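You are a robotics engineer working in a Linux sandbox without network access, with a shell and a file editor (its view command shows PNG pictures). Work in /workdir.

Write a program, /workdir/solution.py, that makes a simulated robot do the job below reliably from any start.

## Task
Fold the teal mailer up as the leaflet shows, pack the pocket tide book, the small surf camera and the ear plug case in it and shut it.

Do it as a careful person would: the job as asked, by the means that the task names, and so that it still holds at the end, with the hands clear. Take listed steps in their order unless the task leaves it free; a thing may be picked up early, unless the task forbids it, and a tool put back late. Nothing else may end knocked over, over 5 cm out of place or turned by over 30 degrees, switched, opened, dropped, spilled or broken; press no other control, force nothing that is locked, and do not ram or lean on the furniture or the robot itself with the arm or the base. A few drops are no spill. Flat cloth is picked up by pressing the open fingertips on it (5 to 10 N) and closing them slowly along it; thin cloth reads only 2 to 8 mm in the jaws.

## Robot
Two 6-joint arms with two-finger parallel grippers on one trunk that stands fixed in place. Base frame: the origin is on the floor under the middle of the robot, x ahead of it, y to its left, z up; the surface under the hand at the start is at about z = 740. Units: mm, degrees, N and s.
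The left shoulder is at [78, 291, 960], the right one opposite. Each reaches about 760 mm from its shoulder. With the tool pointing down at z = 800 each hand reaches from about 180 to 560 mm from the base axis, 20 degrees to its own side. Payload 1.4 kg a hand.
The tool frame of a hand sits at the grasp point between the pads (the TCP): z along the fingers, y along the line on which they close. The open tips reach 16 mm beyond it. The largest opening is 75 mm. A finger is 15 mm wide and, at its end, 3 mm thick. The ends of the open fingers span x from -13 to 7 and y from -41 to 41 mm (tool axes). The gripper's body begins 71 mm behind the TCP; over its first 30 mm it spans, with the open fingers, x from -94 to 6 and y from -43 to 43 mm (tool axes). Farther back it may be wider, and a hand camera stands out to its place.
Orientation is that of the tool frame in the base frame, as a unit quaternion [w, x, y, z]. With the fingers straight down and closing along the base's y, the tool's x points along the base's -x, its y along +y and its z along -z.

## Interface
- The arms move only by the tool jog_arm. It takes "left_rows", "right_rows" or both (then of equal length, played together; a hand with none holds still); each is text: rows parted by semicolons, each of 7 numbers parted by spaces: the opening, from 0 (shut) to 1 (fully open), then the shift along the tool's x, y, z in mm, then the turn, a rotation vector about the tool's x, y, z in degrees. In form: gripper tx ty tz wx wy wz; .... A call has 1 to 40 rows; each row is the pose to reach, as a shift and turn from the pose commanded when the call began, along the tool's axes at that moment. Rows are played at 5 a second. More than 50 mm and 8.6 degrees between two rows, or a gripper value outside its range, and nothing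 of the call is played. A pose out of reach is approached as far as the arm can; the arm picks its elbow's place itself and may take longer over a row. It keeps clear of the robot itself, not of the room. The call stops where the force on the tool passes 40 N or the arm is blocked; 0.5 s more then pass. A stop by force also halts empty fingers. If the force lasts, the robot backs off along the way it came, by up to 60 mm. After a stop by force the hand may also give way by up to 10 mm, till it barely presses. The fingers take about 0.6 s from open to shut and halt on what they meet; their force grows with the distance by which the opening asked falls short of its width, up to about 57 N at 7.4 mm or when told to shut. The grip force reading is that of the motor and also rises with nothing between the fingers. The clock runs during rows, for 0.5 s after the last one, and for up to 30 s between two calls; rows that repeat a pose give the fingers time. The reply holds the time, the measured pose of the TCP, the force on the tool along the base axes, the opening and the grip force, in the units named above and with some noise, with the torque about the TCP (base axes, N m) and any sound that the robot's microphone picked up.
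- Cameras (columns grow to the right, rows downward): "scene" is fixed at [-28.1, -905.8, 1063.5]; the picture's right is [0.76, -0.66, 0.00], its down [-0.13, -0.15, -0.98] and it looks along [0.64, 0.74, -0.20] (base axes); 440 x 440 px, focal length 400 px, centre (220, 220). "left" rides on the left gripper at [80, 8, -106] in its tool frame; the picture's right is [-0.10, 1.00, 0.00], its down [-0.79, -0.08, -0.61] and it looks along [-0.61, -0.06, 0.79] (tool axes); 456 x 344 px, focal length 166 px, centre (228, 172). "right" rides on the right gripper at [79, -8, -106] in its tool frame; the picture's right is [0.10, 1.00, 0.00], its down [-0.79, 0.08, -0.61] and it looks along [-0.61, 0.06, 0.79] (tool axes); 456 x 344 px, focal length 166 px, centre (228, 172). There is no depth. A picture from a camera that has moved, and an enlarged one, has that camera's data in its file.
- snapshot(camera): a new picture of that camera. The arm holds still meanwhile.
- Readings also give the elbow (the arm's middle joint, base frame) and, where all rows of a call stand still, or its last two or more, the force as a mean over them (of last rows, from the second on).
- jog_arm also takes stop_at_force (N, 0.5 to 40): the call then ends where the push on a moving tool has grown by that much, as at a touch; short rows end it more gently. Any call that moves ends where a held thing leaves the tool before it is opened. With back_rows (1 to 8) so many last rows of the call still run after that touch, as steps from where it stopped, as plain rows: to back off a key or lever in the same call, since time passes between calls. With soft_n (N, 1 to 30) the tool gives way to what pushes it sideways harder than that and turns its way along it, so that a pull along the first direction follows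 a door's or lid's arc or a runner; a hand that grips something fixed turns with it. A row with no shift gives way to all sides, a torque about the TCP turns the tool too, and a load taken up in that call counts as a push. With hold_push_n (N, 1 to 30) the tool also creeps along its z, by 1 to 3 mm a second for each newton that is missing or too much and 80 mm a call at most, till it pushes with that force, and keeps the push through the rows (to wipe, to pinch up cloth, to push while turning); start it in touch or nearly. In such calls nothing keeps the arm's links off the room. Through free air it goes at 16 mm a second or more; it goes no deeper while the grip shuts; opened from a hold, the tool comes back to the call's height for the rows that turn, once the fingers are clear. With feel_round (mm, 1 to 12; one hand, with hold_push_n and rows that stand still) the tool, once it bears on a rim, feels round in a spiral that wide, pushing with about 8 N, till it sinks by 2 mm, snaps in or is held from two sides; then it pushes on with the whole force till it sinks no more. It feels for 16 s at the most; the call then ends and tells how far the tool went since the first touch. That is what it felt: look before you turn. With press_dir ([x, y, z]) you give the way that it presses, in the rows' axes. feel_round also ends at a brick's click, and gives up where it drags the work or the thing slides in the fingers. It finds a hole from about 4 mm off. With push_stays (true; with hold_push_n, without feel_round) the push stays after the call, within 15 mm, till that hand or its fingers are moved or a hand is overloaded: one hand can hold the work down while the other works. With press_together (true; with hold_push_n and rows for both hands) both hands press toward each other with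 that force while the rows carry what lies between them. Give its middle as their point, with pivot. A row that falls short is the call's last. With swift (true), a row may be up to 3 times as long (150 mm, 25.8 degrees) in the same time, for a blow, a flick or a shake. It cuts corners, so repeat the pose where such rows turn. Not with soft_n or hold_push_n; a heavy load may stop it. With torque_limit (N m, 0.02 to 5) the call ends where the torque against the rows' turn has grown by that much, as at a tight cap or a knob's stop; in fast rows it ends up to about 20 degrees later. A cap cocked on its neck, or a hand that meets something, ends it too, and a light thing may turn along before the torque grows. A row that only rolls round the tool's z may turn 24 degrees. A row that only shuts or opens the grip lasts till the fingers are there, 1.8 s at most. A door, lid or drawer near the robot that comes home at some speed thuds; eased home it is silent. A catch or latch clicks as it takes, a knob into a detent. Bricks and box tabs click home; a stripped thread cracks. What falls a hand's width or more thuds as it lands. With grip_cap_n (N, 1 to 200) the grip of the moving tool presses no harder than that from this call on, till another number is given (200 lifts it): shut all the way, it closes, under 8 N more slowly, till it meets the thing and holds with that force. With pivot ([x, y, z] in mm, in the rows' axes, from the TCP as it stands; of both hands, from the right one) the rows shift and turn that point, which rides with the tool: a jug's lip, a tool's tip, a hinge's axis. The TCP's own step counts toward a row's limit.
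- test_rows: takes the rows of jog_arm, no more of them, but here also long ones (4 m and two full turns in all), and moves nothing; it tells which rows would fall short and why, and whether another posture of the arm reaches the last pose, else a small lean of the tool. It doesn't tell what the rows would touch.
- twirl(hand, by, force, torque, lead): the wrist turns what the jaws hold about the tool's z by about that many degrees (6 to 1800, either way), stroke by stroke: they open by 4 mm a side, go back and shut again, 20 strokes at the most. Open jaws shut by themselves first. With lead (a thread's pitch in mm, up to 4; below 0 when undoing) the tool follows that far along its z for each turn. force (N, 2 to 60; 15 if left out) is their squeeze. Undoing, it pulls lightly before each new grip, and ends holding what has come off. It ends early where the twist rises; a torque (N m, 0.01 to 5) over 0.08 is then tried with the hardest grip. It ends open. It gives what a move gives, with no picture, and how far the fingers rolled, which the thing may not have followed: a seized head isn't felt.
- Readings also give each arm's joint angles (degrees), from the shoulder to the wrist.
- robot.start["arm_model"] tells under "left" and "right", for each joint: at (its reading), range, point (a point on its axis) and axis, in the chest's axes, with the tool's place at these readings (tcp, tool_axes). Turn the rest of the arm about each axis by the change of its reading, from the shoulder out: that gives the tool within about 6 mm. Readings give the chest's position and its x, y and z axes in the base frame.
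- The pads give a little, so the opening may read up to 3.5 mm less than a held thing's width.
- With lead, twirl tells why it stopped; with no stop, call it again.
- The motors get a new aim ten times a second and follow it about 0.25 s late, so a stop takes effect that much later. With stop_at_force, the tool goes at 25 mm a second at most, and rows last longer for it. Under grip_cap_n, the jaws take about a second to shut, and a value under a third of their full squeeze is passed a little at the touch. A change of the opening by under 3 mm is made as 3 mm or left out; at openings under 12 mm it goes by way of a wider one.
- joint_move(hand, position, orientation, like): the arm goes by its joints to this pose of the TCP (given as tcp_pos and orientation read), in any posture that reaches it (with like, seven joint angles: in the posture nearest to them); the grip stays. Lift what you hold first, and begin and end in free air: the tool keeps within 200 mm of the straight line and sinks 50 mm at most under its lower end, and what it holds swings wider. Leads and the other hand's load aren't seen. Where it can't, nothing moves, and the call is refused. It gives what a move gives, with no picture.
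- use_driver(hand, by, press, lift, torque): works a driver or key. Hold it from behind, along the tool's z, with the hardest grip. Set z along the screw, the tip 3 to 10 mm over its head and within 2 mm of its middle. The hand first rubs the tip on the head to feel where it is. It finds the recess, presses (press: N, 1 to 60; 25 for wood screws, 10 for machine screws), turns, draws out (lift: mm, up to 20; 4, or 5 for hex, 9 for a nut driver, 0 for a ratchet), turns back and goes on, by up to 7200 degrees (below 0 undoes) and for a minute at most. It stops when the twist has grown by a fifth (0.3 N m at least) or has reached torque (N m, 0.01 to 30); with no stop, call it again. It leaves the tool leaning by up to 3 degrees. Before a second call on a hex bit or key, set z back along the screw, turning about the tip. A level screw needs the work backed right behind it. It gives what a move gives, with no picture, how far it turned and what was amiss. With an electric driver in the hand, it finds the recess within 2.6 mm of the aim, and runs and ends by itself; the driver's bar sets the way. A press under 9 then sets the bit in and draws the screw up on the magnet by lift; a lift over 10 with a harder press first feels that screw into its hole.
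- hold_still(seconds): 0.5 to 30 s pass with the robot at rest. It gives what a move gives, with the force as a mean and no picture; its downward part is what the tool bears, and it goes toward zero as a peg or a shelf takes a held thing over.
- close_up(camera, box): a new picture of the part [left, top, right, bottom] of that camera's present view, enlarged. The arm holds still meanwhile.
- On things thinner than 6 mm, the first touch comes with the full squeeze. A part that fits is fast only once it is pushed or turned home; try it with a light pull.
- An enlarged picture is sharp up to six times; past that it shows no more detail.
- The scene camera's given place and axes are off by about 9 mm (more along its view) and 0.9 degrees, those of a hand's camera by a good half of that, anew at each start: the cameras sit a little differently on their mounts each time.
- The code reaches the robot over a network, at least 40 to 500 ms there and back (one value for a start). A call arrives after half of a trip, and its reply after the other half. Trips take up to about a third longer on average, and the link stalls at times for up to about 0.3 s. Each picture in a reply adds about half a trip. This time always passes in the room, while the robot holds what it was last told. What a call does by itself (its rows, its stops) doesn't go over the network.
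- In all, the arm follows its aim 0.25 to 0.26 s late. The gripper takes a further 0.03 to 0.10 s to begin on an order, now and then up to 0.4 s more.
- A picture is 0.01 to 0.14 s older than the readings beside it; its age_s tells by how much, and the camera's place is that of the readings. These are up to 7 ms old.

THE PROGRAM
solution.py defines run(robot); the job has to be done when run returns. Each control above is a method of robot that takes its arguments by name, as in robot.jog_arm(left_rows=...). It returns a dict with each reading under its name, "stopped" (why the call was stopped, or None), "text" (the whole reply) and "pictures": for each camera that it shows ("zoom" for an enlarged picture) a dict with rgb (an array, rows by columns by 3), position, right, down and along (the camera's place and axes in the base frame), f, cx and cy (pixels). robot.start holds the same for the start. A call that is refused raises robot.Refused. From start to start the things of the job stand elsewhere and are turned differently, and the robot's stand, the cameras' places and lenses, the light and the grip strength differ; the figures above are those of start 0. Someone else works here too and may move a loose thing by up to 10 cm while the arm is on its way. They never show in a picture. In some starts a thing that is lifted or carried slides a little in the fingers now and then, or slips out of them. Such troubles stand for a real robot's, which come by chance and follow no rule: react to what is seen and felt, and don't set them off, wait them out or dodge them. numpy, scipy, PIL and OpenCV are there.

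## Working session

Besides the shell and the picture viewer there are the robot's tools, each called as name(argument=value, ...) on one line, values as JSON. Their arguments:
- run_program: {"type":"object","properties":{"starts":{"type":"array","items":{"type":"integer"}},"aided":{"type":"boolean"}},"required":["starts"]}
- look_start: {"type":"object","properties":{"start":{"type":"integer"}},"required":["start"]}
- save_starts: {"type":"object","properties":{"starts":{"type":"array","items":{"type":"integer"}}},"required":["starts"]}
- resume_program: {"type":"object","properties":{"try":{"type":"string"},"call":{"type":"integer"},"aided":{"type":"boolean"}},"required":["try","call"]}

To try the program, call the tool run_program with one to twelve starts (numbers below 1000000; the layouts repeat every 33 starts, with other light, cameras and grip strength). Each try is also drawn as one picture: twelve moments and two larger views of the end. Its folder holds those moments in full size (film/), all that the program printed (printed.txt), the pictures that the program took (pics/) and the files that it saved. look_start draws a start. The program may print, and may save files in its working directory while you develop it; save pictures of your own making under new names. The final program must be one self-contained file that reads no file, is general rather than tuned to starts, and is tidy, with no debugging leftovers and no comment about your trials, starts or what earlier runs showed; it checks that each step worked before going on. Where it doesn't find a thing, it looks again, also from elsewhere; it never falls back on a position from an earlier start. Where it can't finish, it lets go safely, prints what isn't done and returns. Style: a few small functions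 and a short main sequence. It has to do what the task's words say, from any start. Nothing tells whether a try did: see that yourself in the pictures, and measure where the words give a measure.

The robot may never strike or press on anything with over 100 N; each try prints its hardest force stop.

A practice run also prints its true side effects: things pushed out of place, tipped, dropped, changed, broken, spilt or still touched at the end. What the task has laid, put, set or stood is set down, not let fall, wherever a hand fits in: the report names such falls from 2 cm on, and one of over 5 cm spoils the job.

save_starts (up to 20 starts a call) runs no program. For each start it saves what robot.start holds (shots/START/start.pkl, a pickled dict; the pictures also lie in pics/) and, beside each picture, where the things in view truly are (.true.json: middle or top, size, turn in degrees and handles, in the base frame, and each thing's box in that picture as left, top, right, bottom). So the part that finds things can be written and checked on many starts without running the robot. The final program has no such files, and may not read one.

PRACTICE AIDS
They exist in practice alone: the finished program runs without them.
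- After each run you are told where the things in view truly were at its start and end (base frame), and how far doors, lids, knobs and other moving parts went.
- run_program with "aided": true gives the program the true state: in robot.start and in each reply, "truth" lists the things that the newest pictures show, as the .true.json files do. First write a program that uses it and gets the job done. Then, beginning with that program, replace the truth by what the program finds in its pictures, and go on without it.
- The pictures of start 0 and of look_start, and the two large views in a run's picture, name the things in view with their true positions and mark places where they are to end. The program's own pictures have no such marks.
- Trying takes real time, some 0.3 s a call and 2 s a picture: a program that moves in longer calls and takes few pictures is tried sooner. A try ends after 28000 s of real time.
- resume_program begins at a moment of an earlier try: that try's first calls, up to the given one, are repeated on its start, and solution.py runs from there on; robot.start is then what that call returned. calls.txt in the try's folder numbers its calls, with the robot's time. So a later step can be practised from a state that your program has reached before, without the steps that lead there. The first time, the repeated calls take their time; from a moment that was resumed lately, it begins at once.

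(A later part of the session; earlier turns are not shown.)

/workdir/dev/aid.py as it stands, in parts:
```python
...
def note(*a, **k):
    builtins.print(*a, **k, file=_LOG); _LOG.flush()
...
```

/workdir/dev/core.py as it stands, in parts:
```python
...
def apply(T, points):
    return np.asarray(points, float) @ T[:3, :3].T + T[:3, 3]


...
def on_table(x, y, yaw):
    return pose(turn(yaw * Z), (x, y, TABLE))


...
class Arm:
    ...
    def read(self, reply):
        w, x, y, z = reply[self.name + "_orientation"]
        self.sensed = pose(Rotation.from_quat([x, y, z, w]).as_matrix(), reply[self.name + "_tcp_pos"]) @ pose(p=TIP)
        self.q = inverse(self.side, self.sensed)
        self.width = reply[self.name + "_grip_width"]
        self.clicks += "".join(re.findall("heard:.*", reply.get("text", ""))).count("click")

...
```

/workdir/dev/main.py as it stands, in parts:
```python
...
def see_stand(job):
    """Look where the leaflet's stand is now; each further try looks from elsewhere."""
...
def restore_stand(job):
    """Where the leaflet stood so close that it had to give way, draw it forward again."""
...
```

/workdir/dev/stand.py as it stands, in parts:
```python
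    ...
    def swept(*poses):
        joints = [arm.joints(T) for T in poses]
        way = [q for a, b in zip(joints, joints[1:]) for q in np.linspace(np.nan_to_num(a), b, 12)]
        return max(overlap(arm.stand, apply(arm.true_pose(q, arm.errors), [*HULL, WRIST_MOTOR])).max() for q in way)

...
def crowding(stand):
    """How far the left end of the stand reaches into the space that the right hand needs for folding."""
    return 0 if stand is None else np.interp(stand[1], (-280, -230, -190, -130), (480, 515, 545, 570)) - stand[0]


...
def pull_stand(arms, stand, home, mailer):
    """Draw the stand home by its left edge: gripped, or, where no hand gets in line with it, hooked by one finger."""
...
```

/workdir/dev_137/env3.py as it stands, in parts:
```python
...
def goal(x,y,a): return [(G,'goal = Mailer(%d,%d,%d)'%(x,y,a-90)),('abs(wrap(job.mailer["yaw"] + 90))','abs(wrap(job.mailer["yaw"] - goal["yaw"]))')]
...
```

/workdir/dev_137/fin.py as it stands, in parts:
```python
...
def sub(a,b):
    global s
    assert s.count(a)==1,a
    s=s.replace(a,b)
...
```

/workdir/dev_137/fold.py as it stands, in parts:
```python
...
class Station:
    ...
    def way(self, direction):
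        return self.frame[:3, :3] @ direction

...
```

```bash
cd /workdir; cat dev/stand.py; cat dev/main.py
```

```text
# ---------------------------------------------------------------- the leaflet's loose stand

# the face, from the left end of its foot: x along the foot, y up the slope, z toward the reader
FACE = pose(turn(-90 * Z) @ turn(60 * X), 3 * Z)
FACE_SIZE = vec(420, 305)
WRIST_MOTOR = vec(-150, 0, -160)      # its outer end, tool frame


def paperness(rgb, wood):
    """1 where a pixel is bluer than wood and not dark, else 0."""
    red, green, blue = np.moveaxis(rgb / wood, -1, 0)
    return np.clip((blue - 1.1 * green) / 0.06, 0, 1) * (green > 0.3)


def face_outline(inset):
    """Points round the leaflet's face, so far within its edge."""
    shares = np.linspace(0.03, 0.97, 24)
    near, far = np.full(2, inset), FACE_SIZE - inset
    points = [(share * FACE_SIZE[0], y, 0) for y in (near[1], far[1]) for share in shares]
    return apply(FACE, points + [(x, share * FACE_SIZE[1], 0) for x in (near[0], far[0]) for share in shares])


def fit_stand(views, wood):
    """The stand's place (x, y, yaw), from the first view in which paper ends at such an outline; or None."""
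    for view in views:
        place = vec(640, -140, 0)
        for step, counts in ((20, (13, 12, 8)), (8, (4, 4, 4)), (3, (4, 4, 4))):
            grid = np.meshgrid(*[np.arange(-count, count + 1) for count in counts])
            places = place + np.stack(grid, -1).reshape(-1, 3) * step * (1, 1, 0.2)
            frames = np.array([on_table(*place) for place in places])
            outlines = [face_outline(inset) @ frames[:, :3, :3].transpose(0, 2, 1) + frames[:, None, :3, 3] for inset in (step, -step)]
            within, beyond = (paperness(view.colours(view.pixels(outline)), wood) for outline in outlines)
            contrast = np.nan_to_num(within - beyond).mean(1)
            place = places[contrast.argmax()]
        note("  stand", place, "%.2f" % contrast.max())
        if contrast.max() > 0.2:
            return place


def overlap(stand, points):
    """How deep each point lies in the space behind the face; below 0 where it is clear."""
    if stand is None:
        return np.full(np.shape(points)[:-1], -999)
    x, y, z = np.moveaxis(apply(inv(on_table(*stand) @ FACE), points), -1, 0)
    return np.min([x, FACE_SIZE[0] - x, FACE_SIZE[1] - y, -z], 0)


def way_round(arm, goal):
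    """The poses by which a hand goes to the goal, so that it does not sweep the stand on its way."""
    def swept(*poses):
        joints = [arm.joints(T) for T in poses]
        way = [q for a, b in zip(joints, joints[1:]) for q in np.linspace(np.nan_to_num(a), b, 12)]
        return max(overlap(arm.stand, apply(arm.true_pose(q, arm.errors), [*HULL, WRIST_MOTOR])).max() for q in way)

    enough = max(swept(arm.at, arm.at), swept(goal, goal), -25) + 10
    if swept(arm.at, goal) < enough:
        return [goal]
    vias = [pose(p=(-back, 0, 30)) @ between(arm.at, goal, share) for back in (70, 130, 190) for share in (0.5, 0.8, 0.2, 1, 0)]
    ways = [[via, goal] for via in vias if via[0, 3] > 250 and arm.reaches(via)]
    way = min(ways + [[goal]], key=lambda way: max(swept(arm.at, *way), enough))
    note("  via", arm.name, way[0][:3, 3], goal[:3, 3], round(swept(arm.at, goal)), round(swept(arm.at, *way)), round(enough))
    return way


def crowding(stand):
    """How far the left end of the stand reaches into the space that the right hand needs for folding."""
    return 0 if stand is None else np.interp(stand[1], (-280, -230, -190, -130), (480, 515, 545, 570)) - stand[0]


def push_stand(arm, distance):
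    """Push the left end of the stand back with the fingertips; it turns about its right end."""
    frame = on_table(*arm.stand)
    near, end = (frame @ pose(slanted(arm.side, 0, 35), (ahead + 20, -30, 40)) for ahead in (-25, distance))
    arm.move((arm.aim, 0), rest=3)
    arm.jump(raised(backed(near, 40), 50))
    arm.move(near, speed=80, rest=0)
    arm.move((end, 0, 2 * frame[:3, 0]), speed=35, rest=3)
    arm.move(backed(end, 25), raised(backed(end, 150), 30), rest=0)
    arm.move((arm.aim, 75), rest=3)


def forking(stand, up, slant, dip, roll):
    """Open jaws round the left edge of the face, so far up; slanted off its plane, dipped and rolled."""
    R = turn(slant * Y) @ turn(-dip * Z) @ np.array([Y, Z, X]).T @ turn(roll * Z)
    return on_table(*stand) @ FACE @ pose(R, (0, up, -3)) @ pose(p=(0, 25 * np.sign(slant * R[2, 1]), 28))


def pull_stand(arms, stand, home, mailer):
    """Draw the stand home by its left edge: gripped, or, where no hand gets in line with it, hooked by one finger."""
    way = vec(*(home - stand)[:2], 0)
    options = (0, *range(10, 61, 5)), arms, (110, 140, 170, 200, 230), (0, 15, -15), (0, 180, 35, -35, 145, 215)
    for slant, arm, up, dip, roll in itertools.product(*options):
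        start = forking(stand, up, slant, dip, roll)
        loose = pose(p=way) @ start if slant else forking(home, up, 0, dip, roll)
        end = pose(p=12 * np.sign(slant) * unit(way)) @ loose
        poses = [backed(start, 55), start, end, backed(loose, 55)]
        _, y, z = np.concatenate([apply(T, (HULL + HULL[:, None]).reshape(-1, 3) / 2) for T in poses]).T
        if np.all(z > TABLE + np.where(y > mailer["y"] - 120, 90, 25)) and all(arm.reaches(T) for T in poses):
            break
    else:
        raise Trouble("the leaflet is out of reach")
    note("  hook", arm.name, slant, up, dip, roll, way)
    above = [arm.within(pose(p=(-45, 0, 45)) @ T) for T in (poses[0], poses[3])]
    arm.move((arm.aim, 75), rest=3)
    arm.jump(above[0])
    arm.move(poses[0], start, speed=60)
    arm.move((start, 75 if slant else 0), rest=4)
    arm.move((end, None, unit(way)), speed=35, rest=3)
    arm.move((loose, 75), rest=4)
    arm.move(poses[3], above[1], speed=60, rest=0)
    park(arm)
# ---------------------------------------------------------------- the job

class Job:
    """The arms and what is known of the things on the table."""

    def __init__(self, robot):
        self.robot, self.arms = robot, both_arms(robot)
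        self.mailer, self.stand, self.edge, self.wood, self.places, self.views = None, None, None, None, dict.fromkeys(SIZES), []
        self.coming, self.height, self.from_side, self.tries = {}, 0, False, 0

    def expect(self, angles, height=0, from_side=False):
        """Note which creases the step at hand changes, to what, and how to look at them; give the frame to work in."""
        self.coming, self.height, self.from_side = angles, height, from_side
        return Station(self.mailer)

    def enough(self, angle):
        """The angle that a fold must have; a little less will do after two tries."""
        return angle - 5 * (self.tries > 1)

    def see(self):
        """Look at the mailer with both hands' cameras, and measure its place and the creases at hand."""
        views = self.views = []
        for arm in self.arms:
            park(arm.other)
            arm.jump(viewpoint(arm, self.mailer, self.height))
            views.append(look(arm, UPPER if self.coming or self.mailer["back"] > 45 else WHOLE))
            if self.from_side:
                arm.jump(raised(side_point(arm, self.mailer), 80), 0.5)
                arm.move(side_point(arm, self.mailer), rest=5)
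                views.append(look(arm, UPPER))
                arm.move(raised(arm.aim, 80), rest=0)
        park(self.arms[1])
        self.mailer = compare(self, views, fit_mailer(views, self.mailer, self.coming))
        return self.mailer

    def withdraw(self):
        """Set down what is carried, let go and bring both hands clear, whatever stops a single move."""
        for arm in 2 * sorted(self.arms, key=lambda arm: (arm.taken_at is not None, -arm.at[2, 2])):
            self.attempt(arm.relax)
            for _ in range(4):
                if arm.taken_at is not None and arm.width > 30:
                    self.attempt(put_back, arm)
            arm.taken_at = None
            if arm.at[2, 3] < TABLE + 225:
                opening = min(arm.width + 14, 75) if arm.width > 1.5 else 0
                self.attempt(arm.move, (arm.at, opening), rest=3, grip_cap_n=200)
                for back, up in ((12, 0), (28, 40), (20, 60)):
                    self.attempt(arm.move, (raised(backed(arm.at, back), up), opening), speed=60, rest=0)
            self.attempt(park, arm)

    def attempt(self, action, *details, **options):
        """What an action gives, or None where it ran into trouble."""
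        try:
            return action(*details, **options)
        except Exception as trouble:
            note("TROUBLE", getattr(action, "__name__", ""), trouble if isinstance(trouble, (Trouble, self.robot.Refused)) else __import__("traceback").format_exc()[-600:])

    def achieve(self, what, step, *details):
        """Repeat a step, from a safe state, till it tells that it worked; tell whether it did."""
        self.coming, self.height, self.from_side = {}, 0, False
        for self.tries in range(5):
            worked = self.attempt(step, self, *details)
            if worked:
                note("OK", what, "t%.0f" % _LAST["t"])
                return True
            note("AGAIN", what)
            if worked is None:
                self.withdraw()
                if self.mailer:
                    self.attempt(self.see)
        return False


def look_round(job):
    """Find the blank, the table's edge, the leaflet's stand and, roughly, the things to pack."""
    job.mailer, views = survey(job.arms, job.tries)
    job.wood = wood_colour(views)
    job.edge = table_edge(views, job.wood)
    job.stand = job.arms[1].stand = fit_stand(views[4:], job.wood)
    job.places = {name: spot(name, views, job.edge, job.wood, job.stand) for name in SIZES}
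    surveyed(job)
    return True


def find(job, name, packing=False):
    """The arm for a thing, and its grasp as seen from just above it (None where it cannot be had so)."""
    place, job.places[name], empty = job.places[name], None, []
    mailer = vec(job.mailer["x"], job.mailer["y"], 175 if job.mailer["back"] > 45 else 0)       # the hand would hit it
    for tries in range(8):
        if place is None or np.linalg.norm(place[:2] - mailer[:2]) < mailer[2]:
            views = [view for arm in job.arms for view in overview(arm, tries // 2)]
            place = spot(name, views, job.edge, job.wood, job.stand, [mailer] + empty)
            if place is None:
                empty = []
                continue
        arm = job.arms[0 if place[1] > 40 else 1]
        park(arm.other)
        if arm.width < 70:
            arm.move((arm.aim, 75), rest=3)
        view = job.attempt(hover, arm, place)
        before, place = place, view and locate(name, view, place, job.wood)
        if place is None:
            empty.append((*before[:2], 40))
        elif np.linalg.norm(place[:2] - before[:2]) < 25:
            item_truth(job, name, place)
            job.places[name] = place
            return arm, *grasp(arm, name, place, packing)
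    raise Trouble(f"the {name} was not found")


def waiting_place(job, arm, name):
    """A free place at the side, from which the thing can be packed later."""
    others = [place[:2] for other, place in job.places.items() if other != name and place is not None]
    x = max(job.edge + 90, 345)
    for place in [(x + ahead, aside) for aside in ((560, 650) if arm.side > 0 else (-340, -420)) for ahead in (0, 100)]:
        if all(np.linalg.norm(vec(*place) - other) > 92 for other in others) and overlap(job.stand, (*place, TABLE)) < -35:
            return vec(*place, 90 if name == "camera" else 0)
    raise Trouble(f"there is no room for the {name}")


def set_aside(job, name, anyway=False):
    """Take a thing out of the space that folding needs."""
    if not anyway and job.places[name] is not None and not -315 < job.places[name][1] < 535:
        return True
    arm, T, width = find(job, name)
    if T is None:
        raise Trouble(f"the {name} is out of reach")
    goal, place = waiting_place(job, arm, name), job.places[name]
    hand = np.degrees(np.arctan2(T[1, 1], T[0, 1])) - 90
    job.places[name] = None
    take(arm, name, T, width)
    down = on_table(*goal[:2], (90 if width == 40 else 0) - hand) @ inv(on_table(*place[:2], 0)) @ T
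    arm.move(raised(T, 30), raised(down, 30), speed=150)
    set_down(arm, down)
    job.places[name] = goal
    park(arm)
    return True


def see_stand(job):
    """Look where the leaflet's stand is now; each further try looks from elsewhere."""
    arm = job.arms[1]
    stand = fit_stand(overview(arm, job.tries)[1:], job.wood)
    if stand is None:
        raise Trouble("the leaflet is not in sight")
    arm.stand = stand
    return stand


def make_room(job):
    """Push the leaflet's stand back for the time being, where it is in the way; three tries must do."""
    arm = job.arms[1]
    if crowding(arm.stand) < 10 or job.tries > 2:
        return True
    push_stand(arm, 0.9 * crowding(see_stand(job) if job.tries else arm.stand))
    return crowding(see_stand(job)) < 30


def bring_blank(job):
    """Slide the flat blank, stroke by stroke, to where it is folded, lid to the left."""
    ahead = max(job.edge - 248, 0)
    goal, turning = vec(400 + ahead, 80 - 0.6 * ahead, 0), vec(405 + ahead, 135 - ahead, 0)
    wanted, workable = vec(18, 25, 8), vec(40, 70, 20)
    for strokes in range(6):
        mailer = job.see()
        place = vec(mailer["x"], mailer["y"], wrap(mailer["yaw"]))
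        if np.all(np.abs(place - goal) < np.minimum(wanted * (1 + 0.25 * max(strokes - 2, 0) + job.tries), workable)):
            return True
        corners, places = stroke(job.arms, place, goal if abs(place[2]) < 30 else turning, job.edge)
        if corners is None:
            return np.all(np.abs(place - goal) < workable)
        note("stroke", place, places[-1])
        slide(job.arms, corners, places, job.edge)
        job.mailer = Mailer(*places[-1])
    return False


def loosen_front(job):
    if job.mailer["front"] < 11:
        break_front(*job.arms, job.expect({"front": 18}))
    return job.see()["front"] >= 11


def raise_back(job):
    if job.mailer["back"] < 78:
        fold_back(*job.arms, job.expect({"back": 86}), job.mailer["back"])
        job.mailer = job.mailer.but({("back ear", 1): -15, ("back ear", -1): -15})
    return job.see()["back"] >= 78


def raise_front(job):
    if job.mailer["front"] < job.enough(80):
        fold_front(*job.arms[::-1], job.expect({"front": 86, "back": 84}), 13 + 3 * job.tries)
    return job.see()["front"] >= job.enough(80)


def face_front(job):
    """See to it that the mailer stands in its working place, with its front wall toward the robot."""
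    goal = Mailer(max(job.edge + 112, 432), 104, -90)

    def in_place():
        ahead, aside = (job.mailer.frame - goal.frame)[:2, 3]
        return -20 < ahead < 45 and abs(aside) < 30 and abs(wrap(job.mailer["yaw"] + 90)) < 7

    if not in_place():
        job.expect({})
        set_mailer(job.arms[0], job.mailer, goal.frame)
        job.mailer = job.mailer.but({name: goal[name] for name in ("x", "y", "yaw")})
        job.see()
    return in_place()


def facing(job, step, *details):
    """A step that needs the mailer in its working place."""
    return face_front(job) and step(job, *details)


def fold_ears(job, arm):
    """Fold the two ears on the arm's side in, and set the walls upright again."""
    ears = [("front ear", -arm.side), ("back ear", -arm.side)]
    station = job.expect({**dict.fromkeys(ears, 90), "front": 84, "back": 88}, from_side=True)
    hold_floor(arm.other, station)
    for end, ear in zip((-1, 1), ears):
        if job.mailer[ear] < job.enough(87):
            fold_ear(arm, station, end, 155 + 4 * end + 3 * job.tries)
    erect(arm, station, 1, low=True)
    erect(arm, station, -1)
    park(arm)
    release_floor(arm.other, station)
    mailer = job.see()
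    return min(mailer[ear] for ear in ears) >= job.enough(87) and min(mailer["front"], mailer["back"]) >= job.enough(80)


def raise_outer(job, arm):
    """Fold a side wall up; where that has tipped the back wall over, set that upright again."""
    outer = ("outer", -arm.side)
    station = job.expect({outer: 33, "back": 87})
    is_up = job.mailer[outer] >= 20
    arm = job.arms[0] if is_up else arm
    hold_floor(arm.other, station)
    if is_up:
        erect(arm, station.shifted(2 * X), 1)
    else:
        raise_side(arm, station)
    park(arm)
    release_floor(arm.other, station)
    mailer = job.see()
    return mailer[outer] >= 20 and mailer["back"] >= job.enough(83)


def roll_inner(job, arm):
    """Fold a side wall's inner half down over the ears, till its tabs hold it."""
    wall = [(part, -arm.side) for part in ("outer", "top", "inner")]
    station = job.expect({**dict.fromkeys(wall, 90), "back": 89})
    if job.mailer[wall[0]] < 84:
        hold_floor(arm.other, station)
        roll_wall(arm, station)
        release_floor(arm.other, station)
        if not job.attempt(lock_wall, arm, station):
            hold_floor(arm.other, station)      # a loose wall clings to the jaws
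            arm.move((arm.at, 75), rest=3, grip_cap_n=200)
            raise Trouble("the tabs did not click")
        job.mailer = job.mailer.but({"front": 89})
        if job.see()[wall[0]] < 84:
            return False
    job.mailer = job.mailer.but(dict.fromkeys(wall + [(ear, -arm.side) for ear in ("front ear", "back ear")], 90))
    return True


def pack(job, name):
    """Put a thing into the mailer, and see that it lies there."""
    if not (job.tries and lies_in(name, job.arms[0], Station(job.mailer), job.wood)):
        arm, T, width = find(job, name, packing=True)
        if T is None:
            set_aside(job, name, anyway=True)
            return False
        job.places[name] = None
        take(arm, name, T, width)
        stow(arm, Station(job.mailer), name)
    found = lies_in(name, job.arms[0], Station(job.see()), job.wood)
    for each in SIZES if name == "camera" else (): item_truth(job, each, None)
    return found


def bend_tuck(job):
    station = job.expect({"lid": 0, "tuck": 78}, 130)
    if job.mailer["tuck"] < job.enough(66):
        hold_wall(job.arms[0], station)
        fold_tuck(job.arms[1], station, job.mailer["tuck"], 130)
        park(job.arms[1])
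        release_wall(job.arms[0])
    return job.see()["tuck"] >= job.enough(66)


def bend_wing(job, arm):
    wing = ("wing", -arm.side)
    station = job.expect({"lid": 0, "tuck": job.mailer["tuck"], wing: 95}, 130)
    if job.mailer[wing] < job.enough(86):
        hold_wall(arm.other, station)
        fold_wing(arm, station, 156 + 5 * (job.mailer[wing] > 70))
        park(arm)
        release_wall(arm.other)
    return job.see()[wing] >= job.enough(86)


def shut(job):
    """Shut the lid, and see that it stays down once the hands have left it."""
    home = shut_lid(job.arms[1], job.expect({"lid": 90, "tuck": 90}, from_side=True), job.mailer["lid"], job.mailer["tuck"])
    mailer = job.see()
    ajar, down = (cover(job.views, mailer.but({"lid": lid, "tuck": 180 - lid})) for lid in (86, 90))
    return home and mailer["lid"] > 86 and ajar < down + 50


def restore_stand(job):
    """Where the leaflet stood so close that it had to give way, draw it forward again."""
    if job.stand is None or crowding(job.stand) < -50:
        return True
    stand = see_stand(job)
    was, now = (apply(on_table(*place), (85, -210, 0)) for place in (job.stand, stand))       # its middle
    note("  off", now - was, stand - job.stand)
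    if np.linalg.norm(now - was) < 18 + 7 * job.tries:
        return True
    pull_stand(job.arms, stand, job.stand, job.mailer)
    return False


def steps(job):
    """The leaflet's steps in their order: each one's name, function and details."""
    left, right = job.arms
    yield "finding the mailer", look_round
    for name in sorted(SIZES, key=lambda name: 0 if job.places[name] is None else -abs(job.places[name][1])):
        yield f"setting the {name} aside", set_aside, name
    yield "making room beside the leaflet", make_room
    yield "placing the blank", bring_blank
    yield "loosening the front wall", loosen_front
    yield "raising the back wall", raise_back
    yield "raising the front wall", raise_front
    yield "turning the mailer", face_front
    for arm in (left, right):
        yield f"folding the {arm.name} ears", facing, fold_ears, arm
    for arm in (left, right):
        yield f"raising the {arm.name} outer wall", facing, raise_outer, arm
    for arm in (right, left):
        yield f"locking the {arm.name} inner wall", facing, roll_inner, arm
    for name in SIZES:
        yield f"packing the {name}", facing, pack, name
    yield "folding the tuck flap", facing, bend_tuck
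    for arm in (right, left):
        yield f"folding the lid's {arm.name} wing", facing, bend_wing, arm
    yield "shutting the lid", shut
    yield "putting the leaflet back", restore_stand


def run(robot):
    job = Job(robot)
    to_do = staged(job, steps(job))
    for step in to_do:
        if not job.achieve(*step):
            job.withdraw()
            print("Not done:", "; ".join(name for name, *_ in [step, *to_do]))
            return
    print("The mailer is folded, packed and shut.")
```

```bash
cd /workdir; cat dev/ed.py; cat dev/fin.py; python3 - <<'E'
import re
p='/workdir/dev/main.py'; s=open(p).read()
a=s.index('def restore_stand'); b=s.index('def steps')
s=s[:a]+'''def restore_stand(job):
    """Where the leaflet stood so close that it had to give way, draw it forward again."""
    if job.stand is None or crowding(job.stand) < -50:
        return True
    stand = see_stand(job)
    if apart(stand, job.stand) > 22:
        pull_stand(job.arms, stand, job.stand, job.mailer)
        stand = see_stand(job)
    note("  off", apart(stand, job.stand), stand - job.stand)
    return apart(stand, job.stand) < 34 + 2 * job.tries


'''+s[b:]
open(p,'w').write(s)
p='/workdir/dev/stand.py'; s=open(p).read()
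s=s.replace('''    way = min(ways + [[goal]], key=lambda way: max(swept(arm.at, *way), enough))
    note("  via", arm.name, way[0][:3, 3], goal[:3, 3], round(swept(arm.at, goal)), round(swept(arm.at, *way)), round(enough))
    return way
''','''    return min(ways + [[goal]], key=lambda way: max(swept(arm.at, *way), enough))
''')
s=s.replace('''def overlap(stand, points):''','''def apart(stand, other):
    """How far the middles of two places of the stand lie apart."""
    return np.linalg.norm(apply(on_table(*stand) - on_table(*other), (85, -210, 0)))


def overlap(stand, points):''')
open(p,'w').write(s)
E
grep -n "def apply" -A4 dev/core.py; grep -n "apart" dev/*.py | head
```

```text
def sub(f,a,b,n=1):
    s=open(f).read(); assert a in s,(f,a); open(f,'w').write(s.replace(a,b) if n==0 else s.replace(a,b,n))
def fn(f,name,new):
    """replace a top-level function (or a method when name starts with spaces)"""
    import re
    s=open(f).read(); ind=len(name)-len(name.lstrip()); a=s.index('\n'+' '*ind+'def '+name.strip()+'(')+1
    m=re.search(r'\n\n+(?= {0,%d}\S)'%ind,s[a:]); b=a+m.start() if m else len(s.rstrip('\n'))
    open(f,'w').write(s[:a]+new.strip('\n')+s[b:] if new.strip() else s[:a]+s[b:].lstrip('\n'))
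"""builds the final, hook-free solution.py"""
import re,ast,sys
parts=[open('/workdir/dev/%s.py'%n).read().strip('\n') for n in 'core model vis survey fold slide items lid stand main'.split()]
s='\n\n\n'.join(parts)+'\n'
def sub(a,b):
    global s
    assert s.count(a)==1,a
    s=s.replace(a,b)
sub('''        reply = self.robot.hold_still(seconds=seconds)
        self.read(reply)
''','''        self.read(self.robot.hold_still(seconds=seconds))
''')
sub(' from watch(reply, list(plans))','')
sub('return view if keep(view, reply) else view','return view')
sub('compare(self, views, fit_mailer(views, self.mailer, self.coming))','fit_mailer(views, self.mailer, self.coming)')
sub('staged(job, steps(job))','steps(job)')
s,n=re.subn(r'note\("TROUBLE".*','print("Trouble:", trouble)',s); assert n==1
sub('note("AGAIN", what)','print(f"Step not achieved at attempt {self.tries + 1}: {what}")')
sub('''    found = lies_in(name, job.arms[0], Station(job.see()), job.wood)
    for each in SIZES if name == "camera" else (): item_truth(job, each, None)
    return found
''','''    return lies_in(name, job.arms[0], Station(job.see()), job.wood)
''')
s=re.sub(r'^ +(note|watch|surveyed|item_truth)\(.*\n','',s,flags=re.M)
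s='''"""Fold the teal mailer up, pack the tide book, the ear plug case and the surf camera in it, and shut it.

The hand cameras find the flat blank, whose known shape also serves to calibrate both arms. One hand then holds the
mailer down while the other bends each crease past square, since the card springs back. After each step a model of
the mailer is fitted to new pictures, and the step is repeated till its folds measure as they should.
"""
'''+s
s=re.sub(r'\n{4,}','\n\n\n',s)
tree=ast.parse(s)
import builtins
defined=set(dir(builtins)); used={}
for node in ast.walk(tree):
    if isinstance(node,(ast.FunctionDef,ast.ClassDef)): defined.add(node.name)
    elif isinstance(node,ast.arg): defined.add(node.arg)
    elif isinstance(node,ast.alias): defined.add(node.asname or node.name)
    elif isinstance(node,ast.ExceptHandler) and node.name: defined.add(node.name)
    elif isinstance(node,ast.Name):
        if isinstance(node.ctx,ast.Store): defined.add(node.id)
        else: used[node.id]=1
    elif isinstance(node,ast.Attribute) and isinstance(node.ctx,ast.Load): used.setdefault('.'+node.attr,1)
print('undefined',[n for n in used if n[0]!='.' and n not in defined])
print('unused',[n for n in defined-set(dir(builtins)) if n not in used and '.'+n not in used])
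print(len(s.split('\n')),'lines, longest',max(map(len,s.split('\n'))))
open(sys.argv[1] if len(sys.argv)>1 else '/workdir/solution.py','w').write(s)
60:def apply(T, points):
61-    return np.asarray(points, float) @ T[:3, :3].T + T[:3, 3]
62-
63-
64-def wrap(degrees):
dev/main.py:319:    if apart(stand, job.stand) > 22:
dev/main.py:322:    note("  off", apart(stand, job.stand), stand - job.stand)
dev/main.py:323:    return apart(stand, job.stand) < 34 + 2 * job.tries
dev/slide.py:23:    apart = poses[0][:3, 3] - poses[1][:3, 3]
dev/slide.py:24:    return poses if apart[1] > 0.3 * abs(apart[0]) else None
dev/stand.py:40:def apart(stand, other):
dev/stand.py:41:    """How far the middles of two places of the stand lie apart."""
```

```bash
cd /workdir/dev; python3 - <<'E'
from ed import *
sub('stand.py','def apart(stand, other):\n    """How far the middles of two places of the stand lie apart."""','def displacement(stand, home):\n    """How far the middle of the stand lies from where it was."""')
sub('stand.py','on_table(*stand) - on_table(*other)','on_table(*stand) - on_table(*home)')
sub('main.py','apart(stand, job.stand)','displacement(stand, job.stand)',0)
sub('stand.py','"""Draw the stand home by its left edge: gripped, or, where no hand gets in line with it, hooked by one finger."""','"""Draw the stand home by its left edge: hooked by one finger, or gripped where it has to go sideways."""')
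sub('stand.py','''    options = (0, *range(10, 61, 5)), arms,''','''    slants = [0] * int(abs(way[1]) > abs(way[0])) + list(range(10, 61, 5))
    options = slants, arms,''')
sub('fin.py','''the step is repeated till its folds measure as they should.
"""''','''the step is repeated till its folds measure as they should. Where the
leaflet's stand leaves the hands too little room, it is pushed back first and drawn to its place again at the end.
"""''')
E
python3 fin.py; cp ../solution.py ../final_141.py; cp -r /workdir/dev /workdir/dev_141; awk 'length>130{print FILENAME": "FNR": "length}' ../solution.py
```

```text
undefined []
unused ['__getitem__', '_', '__init__', 'run']
1793 lines, longest 135
../solution.py: 1354: 135
```

run_program(starts=[468,463,471,474,487,488,493,483,484,466,477,490])

```text
start 468: the program ran to its end; ended at 1577 s after 848 calls; force stops 0; side effects: none; picture: runs/141_start468/film.png
truly, at the start (base frame, mm): teal mailer middle [321.0, 35.0, 741.0], turned -76.0 degrees; pocket tide book middle [402.0, 311.0, 748.0], turned -6.0 degrees; teal mailer inside top [325.0, 36.0, 743.0], turned -76.0 degrees; small surf camera middle [285.0, -328.0, 752.0], turned -20.0 degrees; ear plug case middle [293.0, 347.0, 749.0], turned 110.0 degrees; teal mailer right front ear middle [265.0, -93.0, 741.0], turned to -0.0 degrees (shut 90.0, open 0.0); teal mailer front wall middle [238.0, 15.0, 741.0], turned to 0.0 degrees (shut 90.0, open 0.0); teal mailer right outer wall middle [350.0, -84.0, 741.0], turned to -0.0 degrees (shut 90.0, open 0.0); teal mailer right wall top middle [358.0, -118.0, 741.0], turned to 0.0 degrees (shut 90.0, open 0.0); teal mailer left inner wall middle [276.0, 221.0, 741.0], turned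 to 0.0 degrees (shut 90.0, open 0.0); teal mailer right inner wall middle [366.0, -152.0, 741.0], turned to 0.0 degrees (shut 90.0, open 0.0); teal mailer left wall top middle [284.0, 188.0, 741.0], turned to 0.0 degrees (shut 90.0, open 0.0); teal mailer left outer wall middle [292.0, 154.0, 741.0], turned to -0.0 degrees (shut 90.0, open 0.0); teal mailer right back ear middle [429.0, -54.0, 741.0], turned to 0.0 degrees (shut 90.0, open 0.0); teal mailer left back ear middle [377.0, 163.0, 741.0], turned to 0.0 degrees (shut 90.0, open 0.0); teal mailer back wall middle [404.0, 55.0, 741.0], turned to -0.0 degrees (shut 90.0, open 0.0)
truly, at the end (base frame, mm): teal mailer middle [450.0, 85.0, 741.0], turned -93.0 degrees; teal mailer inside top [454.0, 85.0, 743.0], turned -93.0 degrees; small surf camera middle [430.0, 109.0, 755.0], turned -91.0 degrees; teal mailer left wall top middle [453.0, 173.0, 805.0], turned to 89.1 degrees (shut 90.0, open 0.0); teal mailer left front ear middle [423.0, 174.0, 772.0], turned to 89.5 degrees (shut 90.0, open 0.0); teal mailer left outer wall middle [454.0, 176.0, 773.0], turned to 89.6 degrees (shut 90.0, open 0.0); teal mailer left inner wall middle [453.0, 169.0, 774.0], turned to 90.2 degrees (shut 90.0, open 0.0); teal mailer left back ear middle [483.0, 171.0, 771.0], turned to 89.5 degrees (shut 90.0, open 0.0); teal mailer front wall middle [395.0, 87.0, 773.0], turned to 89.2 degrees (shut 90.0, open 0.0); teal mailer tuck flap middle [398.0, 87.0, 772.0], turned to 88.3 degrees (shut 90.0, open 0.0); leaflet middle [599.0, -315.0, 873.0], turned -73.0 degrees; teal mailer lid middle [450.0, 85.0, 802.0], turned to 91.3 degrees (shut 90.0, open 0.0); teal mailer back wall middle [503.0, 83.0, 773.0], turned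 to 91.2 degrees (shut 90.0, open 0.0); teal mailer right wall top middle [446.0, -3.0, 805.0], turned to 88.8 degrees (shut 90.0, open 0.0); teal mailer right lid wing middle [447.0, 7.0, 779.0], turned to 94.0 degrees (shut 90.0, open 0.0); teal mailer right front ear middle [415.0, -1.0, 772.0], turned to 89.5 degrees (shut 90.0, open 0.0)
truly, parts that move: teal mailer right front ear turns from 90 (shut) to 0 (open) degrees: -0 at the start, -10.1 to 147.1 on the way, 89.5 at the end; teal mailer front wall turns from 90 (shut) to 0 (open) degrees: 0 at the start, 0 to 141.3 on the way, 89.2 at the end; teal mailer right outer wall turns from 90 (shut) to 0 (open) degrees: -0 at the start, -0.3 to 90.4 on the way, 89.6 at the end; teal mailer right wall top turns from 90 (shut) to 0 (open) degrees: 0 at the start, 0 to 98.1 on the way, 88.8 at the end; teal mailer left inner wall turns from 90 (shut) to 0 (open) degrees: 0 at the start, -0.1 to 109.2 on the way, 90.2 at the end; teal mailer right inner wall turns from 90 (shut) to 0 (open) degrees: 0 at the start, 0 to 113 on the way, 90.5 at the end; teal mailer left wall top turns from 90 (shut) to 0 (open) degrees: 0 at the start, -0.2 to 99 on the way, 89.1 at the end; teal mailer left outer wall turns from 90 (shut) to 0 (open) degrees: -0 at the start, -0 to 90.4 on the way, 89.6 at the end
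The mailer is folded, packed and shut.

start 463: the program ran to its end; ended at 1640 s after 888 calls; force stops 0; side effects: none; picture: runs/141_start463/film.png
truly, at the start (base frame, mm): teal mailer middle [453.0, 200.0, 741.0], turned -178.0 degrees; pocket tide book middle [563.0, 454.0, 748.0], turned 177.0 degrees; teal mailer inside top [453.0, 196.0, 743.0], turned -178.0 degrees; small surf camera middle [338.0, -148.0, 752.0], turned -45.0 degrees; ear plug case middle [305.0, 400.0, 749.0], turned 51.0 degrees; teal mailer right lid wing middle [357.0, 27.0, 741.0], turned to 0.0 degrees (shut 90.0, open 0.0); teal mailer right front ear middle [339.0, 280.0, 741.0], turned to -0.0 degrees (shut 90.0, open 0.0); teal mailer right back ear middle [345.0, 112.0, 741.0], turned to 0.0 degrees (shut 90.0, open 0.0); teal mailer front wall middle [450.0, 286.0, 741.0], turned to 0.0 degrees (shut 90.0, open 0.0); teal mailer right inner wall middle [262.0, 193.0, 741.0], turned to 0.0 degrees (shut 90.0, open 0.0); teal mailer right wall top middle [296.0, 195.0, 741.0], turned to 0.0 degrees (shut 90.0, open 0.0); teal mailer lid middle [459.0, 31.0, 741.0], turned to -0.0 degrees (shut 90.0, open 0.0); teal mailer right outer wall middle [331.0, 196.0, 741.0], turned to -0.0 degrees (shut 90.0, open 0.0); teal mailer tuck flap middle [462.0, -49.0, 741.0], turned to -0.0 degrees (shut 90.0, open 0.0); teal mailer back wall middle [456.0, 115.0, 741.0], turned to -0.0 degrees (shut 90.0, open 0.0); teal mailer left front ear middle [561.0, 289.0, 741.0], turned to -0.0 degrees (shut 90.0, open 0.0)
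truly, at the end (base frame, mm): teal mailer middle [454.0, 97.0, 741.0], turned -91.0 degrees; teal mailer inside top [458.0, 97.0, 743.0], turned -91.0 degrees; small surf camera middle [435.0, 124.0, 755.0], turned -92.0 degrees; teal mailer left wall top middle [456.0, 185.0, 805.0], turned to 86.7 degrees (shut 90.0, open 0.0); teal mailer left front ear middle [426.0, 185.0, 772.0], turned to 89.5 degrees (shut 90.0, open 0.0); teal mailer left outer wall middle [456.0, 188.0, 773.0], turned to 89.6 degrees (shut 90.0, open 0.0); teal mailer left inner wall middle [456.0, 181.0, 774.0], turned to 92.6 degrees (shut 90.0, open 0.0); teal mailer left lid wing middle [457.0, 174.0, 779.0], turned to 95.4 degrees (shut 90.0, open 0.0); teal mailer left back ear middle [486.0, 184.0, 771.0], turned to 89.5 degrees (shut 90.0, open 0.0); teal mailer front wall middle [400.0, 98.0, 773.0], turned to 89.2 degrees (shut 90.0, open 0.0); teal mailer tuck flap middle [403.0, 98.0, 772.0], turned to 88.4 degrees (shut 90.0, open 0.0); teal mailer lid middle [455.0, 97.0, 802.0], turned to 91.2 degrees (shut 90.0, open 0.0); teal mailer back wall middle [508.0, 96.0, 773.0], turned to 91.1 degrees (shut 90.0, open 0.0); teal mailer right wall top middle [452.0, 9.0, 805.0], turned to 88.7 degrees (shut 90.0, open 0.0); teal mailer right lid wing middle [453.0, 19.0, 779.0], turned to 94.3 degrees (shut 90.0, open 0.0); teal mailer right front ear middle [421.0, 10.0, 772.0], turned to 89.5 degrees (shut 90.0, open 0.0)
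truly, parts that move: teal mailer right lid wing turns from 90 (shut) to 0 (open) degrees: 0 at the start, -0.1 to 158.8 on the way, 94.3 at the end; teal mailer right front ear turns from 90 (shut) to 0 (open) degrees: -0 at the start, -11.7 to 153.2 on the way, 89.5 at the end; teal mailer right back ear turns from 90 (shut) to 0 (open) degrees: 0 at the start, -31.8 to 155 on the way, 89.5 at the end; teal mailer front wall turns from 90 (shut) to 0 (open) degrees: 0 at the start, 0 to 142.1 on the way, 89.2 at the end; teal mailer right inner wall turns from 90 (shut) to 0 (open) degrees: 0 at the start, 0 to 108.8 on the way, 90.6 at the end; teal mailer right wall top turns from 90 (shut) to 0 (open) degrees: 0 at the start, 0 to 98.4 on the way, 88.7 at the end; teal mailer lid turns from 90 (shut) to 0 (open) degrees: -0 at the start, -5.9 to 91.4 on the way, 91.2 at the end; teal mailer right outer wall turns from 90 (shut) to 0 (open) degrees: -0 at the start, -0 to 90.4 on the way, 89.6 at the end
The mailer is folded, packed and shut.

start 471: the program ran to its end; ended at 1634 s after 905 calls; force stops 0; side effects: none; picture: runs/141_start471/film.png
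truly, at the start (base frame, mm): teal mailer middle [394.0, -67.0, 741.0], turned -76.0 degrees; pocket tide book middle [475.0, 265.0, 748.0], turned 149.0 degrees; teal mailer inside top [398.0, -66.0, 743.0], turned -76.0 degrees; small surf camera middle [335.0, -362.0, 752.0], turned -117.0 degrees; ear plug case middle [301.0, 332.0, 749.0], turned 177.0 degrees; teal mailer right front ear middle [341.0, -196.0, 741.0], turned to -0.0 degrees (shut 90.0, open 0.0); teal mailer left inner wall middle [347.0, 118.0, 741.0], turned to 0.0 degrees (shut 90.0, open 0.0); teal mailer right outer wall middle [425.0, -186.0, 741.0], turned to -0.0 degrees (shut 90.0, open 0.0); teal mailer front wall middle [312.0, -89.0, 741.0], turned to 0.0 degrees (shut 90.0, open 0.0); teal mailer right wall top middle [434.0, -220.0, 741.0], turned to 0.0 degrees (shut 90.0, open 0.0); teal mailer left wall top middle [355.0, 85.0, 741.0], turned to 0.0 degrees (shut 90.0, open 0.0); teal mailer right inner wall middle [442.0, -253.0, 741.0], turned to 0.0 degrees (shut 90.0, open 0.0); teal mailer left outer wall middle [364.0, 51.0, 741.0], turned to -0.0 degrees (shut 90.0, open 0.0); teal mailer right back ear middle [504.0, -154.0, 741.0], turned to 0.0 degrees (shut 90.0, open 0.0); teal mailer left back ear middle [448.0, 61.0, 741.0], turned to 0.0 degrees (shut 90.0, open 0.0); teal mailer back wall middle [477.0, -46.0, 741.0], turned to -0.0 degrees (shut 90.0, open 0.0)
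truly, at the end (base frame, mm): teal mailer middle [450.0, 98.0, 741.0], turned -92.0 degrees; teal mailer inside top [454.0, 98.0, 743.0], turned -92.0 degrees; small surf camera middle [425.0, 126.0, 755.0], turned -92.0 degrees; teal mailer left wall top middle [453.0, 186.0, 804.0], turned to 90.6 degrees (shut 90.0, open 0.0); teal mailer left front ear middle [422.0, 187.0, 772.0], turned to 89.5 degrees (shut 90.0, open 0.0); teal mailer left outer wall middle [453.0, 189.0, 773.0], turned to 89.6 degrees (shut 90.0, open 0.0); teal mailer left inner wall middle [452.0, 182.0, 773.0], turned to 88.7 degrees (shut 90.0, open 0.0); teal mailer left lid wing middle [453.0, 177.0, 779.0], turned to 91.8 degrees (shut 90.0, open 0.0); teal mailer left back ear middle [482.0, 185.0, 771.0], turned to 89.5 degrees (shut 90.0, open 0.0); leaflet middle [600.0, -432.0, 873.0], turned -89.0 degrees; teal mailer front wall middle [395.0, 100.0, 773.0], turned to 89.3 degrees (shut 90.0, open 0.0); teal mailer tuck flap middle [398.0, 100.0, 772.0], turned to 88.2 degrees (shut 90.0, open 0.0); teal mailer lid middle [450.0, 98.0, 802.0], turned to 91.4 degrees (shut 90.0, open 0.0); teal mailer back wall middle [503.0, 96.0, 773.0], turned to 91.1 degrees (shut 90.0, open 0.0); teal mailer right wall top middle [447.0, 11.0, 805.0], turned to 84.3 degrees (shut 90.0, open 0.0)
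truly, parts that move: teal mailer right front ear turns from 90 (shut) to 0 (open) degrees: -0 at the start, -11 to 152.2 on the way, 89.5 at the end; teal mailer left inner wall turns from 90 (shut) to 0 (open) degrees: 0 at the start, -0.1 to 107.4 on the way, 88.7 at the end; teal mailer right outer wall turns from 90 (shut) to 0 (open) degrees: -0 at the start, -0 to 90.5 on the way, 89.6 at the end; teal mailer front wall turns from 90 (shut) to 0 (open) degrees: 0 at the start, 0 to 141.8 on the way, 89.3 at the end; teal mailer right wall top turns from 90 (shut) to 0 (open) degrees: 0 at the start, 0 to 98.5 on the way, 84.3 at the end; teal mailer left wall top turns from 90 (shut) to 0 (open) degrees: 0 at the start, -0.1 to 99.1 on the way, 90.6 at the end; teal mailer right inner wall turns from 90 (shut) to 0 (open) degrees: 0 at the start, -0.1 to 110.4 on the way, 95.2 at the end; teal mailer left outer wall turns from 90 (shut) to 0 (open) degrees: -0 at the start, -0 to 90.4 on the way, 89.6 at the end
Step not achieved at attempt 1: folding the lid's right wing
The mailer is folded, packed and shut.

start 474: the program ran to its end; ended at 1563 s after 927 calls; force stops 0; side effects: none; picture: runs/141_start474/film.png
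truly, at the start (base frame, mm): teal mailer middle [288.0, -13.0, 741.0], turned -73.0 degrees; pocket tide book middle [371.0, 309.0, 748.0], turned 151.0 degrees; teal mailer inside top [291.0, -11.0, 743.0], turned -73.0 degrees; small surf camera middle [359.0, -267.0, 752.0], turned 152.0 degrees; ear plug case middle [289.0, 400.0, 749.0], turned 84.0 degrees; teal mailer front wall middle [206.0, -38.0, 741.0], turned to 0.0 degrees (shut 90.0, open 0.0); teal mailer back wall middle [369.0, 13.0, 741.0], turned to -0.0 degrees (shut 90.0, open 0.0); teal mailer right outer wall middle [324.0, -130.0, 741.0], turned to -0.0 degrees (shut 90.0, open 0.0); teal mailer right front ear middle [240.0, -144.0, 741.0], turned to -0.0 degrees (shut 90.0, open 0.0); teal mailer left outer wall middle [251.0, 104.0, 741.0], turned to -0.0 degrees (shut 90.0, open 0.0); teal mailer left front ear middle [174.0, 69.0, 741.0], turned to -0.0 degrees (shut 90.0, open 0.0); teal mailer right back ear middle [401.0, -94.0, 741.0], turned to 0.0 degrees (shut 90.0, open 0.0); teal mailer right wall top middle [334.0, -163.0, 741.0], turned to 0.0 degrees (shut 90.0, open 0.0); teal mailer left inner wall middle [231.0, 170.0, 741.0], turned to 0.0 degrees (shut 90.0, open 0.0); teal mailer left back ear middle [335.0, 119.0, 741.0], turned to 0.0 degrees (shut 90.0, open 0.0); teal mailer left wall top middle [241.0, 138.0, 741.0], turned to 0.0 degrees (shut 90.0, open 0.0)
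truly, at the end (base frame, mm): teal mailer middle [447.0, 94.0, 741.0], turned -89.0 degrees; teal mailer inside top [451.0, 94.0, 743.0], turned -89.0 degrees; small surf camera middle [425.0, 119.0, 755.0], turned -89.0 degrees; teal mailer left wall top middle [445.0, 181.0, 805.0], turned to 89.9 degrees (shut 90.0, open 0.0); teal mailer left front ear middle [415.0, 181.0, 772.0], turned to 89.5 degrees (shut 90.0, open 0.0); teal mailer left outer wall middle [445.0, 185.0, 773.0], turned to 89.6 degrees (shut 90.0, open 0.0); teal mailer left inner wall middle [445.0, 177.0, 774.0], turned to 89.5 degrees (shut 90.0, open 0.0); teal mailer left lid wing middle [447.0, 172.0, 779.0], turned to 92.2 degrees (shut 90.0, open 0.0); teal mailer left back ear middle [475.0, 182.0, 771.0], turned to 89.5 degrees (shut 90.0, open 0.0); leaflet middle [611.0, -422.0, 873.0], turned -87.0 degrees; teal mailer front wall middle [392.0, 93.0, 773.0], turned to 89.2 degrees (shut 90.0, open 0.0); teal mailer tuck flap middle [395.0, 93.0, 772.0], turned to 88.2 degrees (shut 90.0, open 0.0); teal mailer lid middle [447.0, 94.0, 802.0], turned to 91.4 degrees (shut 90.0, open 0.0); teal mailer back wall middle [500.0, 94.0, 773.0], turned to 91.2 degrees (shut 90.0, open 0.0); teal mailer right wall top middle [448.0, 6.0, 805.0], turned to 89.3 degrees (shut 90.0, open 0.0); teal mailer right front ear middle [417.0, 5.0, 772.0], turned to 89.5 degrees (shut 90.0, open 0.0)
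truly, parts that move: teal mailer front wall turns from 90 (shut) to 0 (open) degrees: 0 at the start, 0 to 144.9 on the way, 89.2 at the end; teal mailer back wall turns from 90 (shut) to 0 (open) degrees: -0 at the start, -0.2 to 153.8 on the way, 91.2 at the end; teal mailer right outer wall turns from 90 (shut) to 0 (open) degrees: -0 at the start, -0 to 90.4 on the way, 89.6 at the end; teal mailer right front ear turns from 90 (shut) to 0 (open) degrees: -0 at the start, -18.9 to 153.5 on the way, 89.5 at the end; teal mailer left outer wall turns from 90 (shut) to 0 (open) degrees: -0 at the start, -0 to 90.5 on the way, 89.6 at the end; teal mailer left front ear turns from 90 (shut) to 0 (open) degrees: -0 at the start, -18.9 to 161.5 on the way, 89.5 at the end; teal mailer right back ear turns from 90 (shut) to 0 (open) degrees: 0 at the start, -54.5 to 153.9 on the way, 89.5 at the end; teal mailer right wall top turns from 90 (shut) to 0 (open) degrees: 0 at the start, 0 to 99.2 on the way, 89.3 at the end
Step not achieved at attempt 1: raising the front wall
Step not achieved at attempt 1: folding the lid's right wing
The mailer is folded, packed and shut.

start 487: the program ran to its end; ended at 1616 s after 864 calls; force stops 0; side effects: none; picture: runs/141_start487/film.png
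truly, at the start (base frame, mm): teal mailer middle [475.0, 101.0, 741.0], turned 102.0 degrees; pocket tide book middle [485.0, 395.0, 748.0], turned -110.0 degrees; teal mailer inside top [471.0, 100.0, 743.0], turned 102.0 degrees; small surf camera middle [286.0, -301.0, 752.0], turned 168.0 degrees; ear plug case middle [242.0, 368.0, 749.0], turned -18.0 degrees; teal mailer left lid wing middle [329.0, -34.0, 741.0], turned to 0.0 degrees (shut 90.0, open 0.0); teal mailer tuck flap middle [230.0, 50.0, 741.0], turned to -0.0 degrees (shut 90.0, open 0.0); teal mailer right back ear middle [370.0, 193.0, 741.0], turned to 0.0 degrees (shut 90.0, open 0.0); teal mailer lid middle [308.0, 67.0, 741.0], turned to -0.0 degrees (shut 90.0, open 0.0); teal mailer right inner wall middle [436.0, 288.0, 741.0], turned to 0.0 degrees (shut 90.0, open 0.0); teal mailer right wall top middle [443.0, 255.0, 741.0], turned to 0.0 degrees (shut 90.0, open 0.0); teal mailer right lid wing middle [288.0, 167.0, 741.0], turned to 0.0 degrees (shut 90.0, open 0.0); teal mailer right outer wall middle [450.0, 221.0, 741.0], turned to -0.0 degrees (shut 90.0, open 0.0); teal mailer left back ear middle [414.0, -25.0, 741.0], turned to 0.0 degrees (shut 90.0, open 0.0); teal mailer back wall middle [391.0, 83.0, 741.0], turned to -0.0 degrees (shut 90.0, open 0.0); teal mailer right front ear middle [535.0, 226.0, 741.0], turned to -0.0 degrees (shut 90.0, open 0.0)
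truly, at the end (base frame, mm): teal mailer middle [437.0, 110.0, 741.0], turned -94.0 degrees; teal mailer inside top [441.0, 110.0, 743.0], turned -94.0 degrees; small surf camera middle [414.0, 137.0, 755.0], turned 86.0 degrees; leaflet middle [510.0, -417.0, 873.0], turned -108.0 degrees; teal mailer left wall top middle [442.0, 198.0, 805.0], turned to 88.9 degrees (shut 90.0, open 0.0); teal mailer left front ear middle [412.0, 200.0, 772.0], turned to 89.5 degrees (shut 90.0, open 0.0); teal mailer left outer wall middle [443.0, 201.0, 773.0], turned to 89.6 degrees (shut 90.0, open 0.0); teal mailer left inner wall middle [442.0, 194.0, 774.0], turned to 90.4 degrees (shut 90.0, open 0.0); teal mailer left back ear middle [472.0, 196.0, 771.0], turned to 89.5 degrees (shut 90.0, open 0.0); teal mailer front wall middle [383.0, 114.0, 773.0], turned to 89.2 degrees (shut 90.0, open 0.0); teal mailer tuck flap middle [386.0, 114.0, 772.0], turned to 88.2 degrees (shut 90.0, open 0.0); teal mailer lid middle [437.0, 110.0, 802.0], turned to 91.4 degrees (shut 90.0, open 0.0); teal mailer back wall middle [490.0, 107.0, 773.0], turned to 91.2 degrees (shut 90.0, open 0.0); teal mailer right wall top middle [432.0, 23.0, 805.0], turned to 89.4 degrees (shut 90.0, open 0.0); teal mailer right front ear middle [401.0, 25.0, 772.0], turned to 89.5 degrees (shut 90.0, open 0.0); teal mailer right lid wing middle [433.0, 31.0, 779.0], turned to 89.0 degrees (shut 90.0, open 0.0)
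truly, parts that move: teal mailer left lid wing turns from 90 (shut) to 0 (open) degrees: 0 at the start, 0 to 163.2 on the way, 95.4 at the end; teal mailer tuck flap turns from 90 (shut) to 0 (open) degrees: -0 at the start, -0.5 to 133.7 on the way, 88.2 at the end; teal mailer right back ear turns from 90 (shut) to 0 (open) degrees: 0 at the start, -46.9 to 155.2 on the way, 89.5 at the end; teal mailer lid turns from 90 (shut) to 0 (open) degrees: -0 at the start, -9.5 to 91.4 on the way, 91.4 at the end; teal mailer right inner wall turns from 90 (shut) to 0 (open) degrees: 0 at the start, 0 to 111 on the way, 90 at the end; teal mailer right wall top turns from 90 (shut) to 0 (open) degrees: 0 at the start, -0.1 to 98.3 on the way, 89.4 at the end; teal mailer right lid wing turns from 90 (shut) to 0 (open) degrees: 0 at the start, -0.5 to 147.9 on the way, 89 at the end; teal mailer right outer wall turns from 90 (shut) to 0 (open) degrees: -0 at the start, -0 to 90.4 on the way, 89.6 at the end
The mailer is folded, packed and shut.

start 488: the program ran to its end; ended at 1388 s after 823 calls; force stops 0; side effects: none; picture: runs/141_start488/film.png
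truly, at the start (base frame, mm): teal mailer middle [424.0, 158.0, 741.0], turned -13.0 degrees; pocket tide book middle [355.0, 539.0, 748.0], turned -66.0 degrees; teal mailer inside top [425.0, 162.0, 743.0], turned -13.0 degrees; small surf camera middle [410.0, -32.0, 752.0], turned -55.0 degrees; ear plug case middle [310.0, 417.0, 749.0], turned 170.0 degrees; teal mailer left lid wing middle [362.0, 346.0, 741.0], turned to 0.0 degrees (shut 90.0, open 0.0); teal mailer left front ear middle [297.0, 101.0, 741.0], turned to -0.0 degrees (shut 90.0, open 0.0); teal mailer left back ear middle [335.0, 265.0, 741.0], turned to 0.0 degrees (shut 90.0, open 0.0); teal mailer front wall middle [405.0, 75.0, 741.0], turned to 0.0 degrees (shut 90.0, open 0.0); teal mailer left inner wall middle [237.0, 201.0, 741.0], turned to 0.0 degrees (shut 90.0, open 0.0); teal mailer left wall top middle [271.0, 193.0, 741.0], turned to 0.0 degrees (shut 90.0, open 0.0); teal mailer left outer wall middle [305.0, 186.0, 741.0], turned to -0.0 degrees (shut 90.0, open 0.0); teal mailer lid middle [462.0, 323.0, 741.0], turned to -0.0 degrees (shut 90.0, open 0.0); teal mailer tuck flap middle [480.0, 402.0, 741.0], turned to -0.0 degrees (shut 90.0, open 0.0); teal mailer back wall middle [443.0, 242.0, 741.0], turned to -0.0 degrees (shut 90.0, open 0.0); teal mailer right front ear middle [514.0, 51.0, 741.0], turned to -0.0 degrees (shut 90.0, open 0.0)
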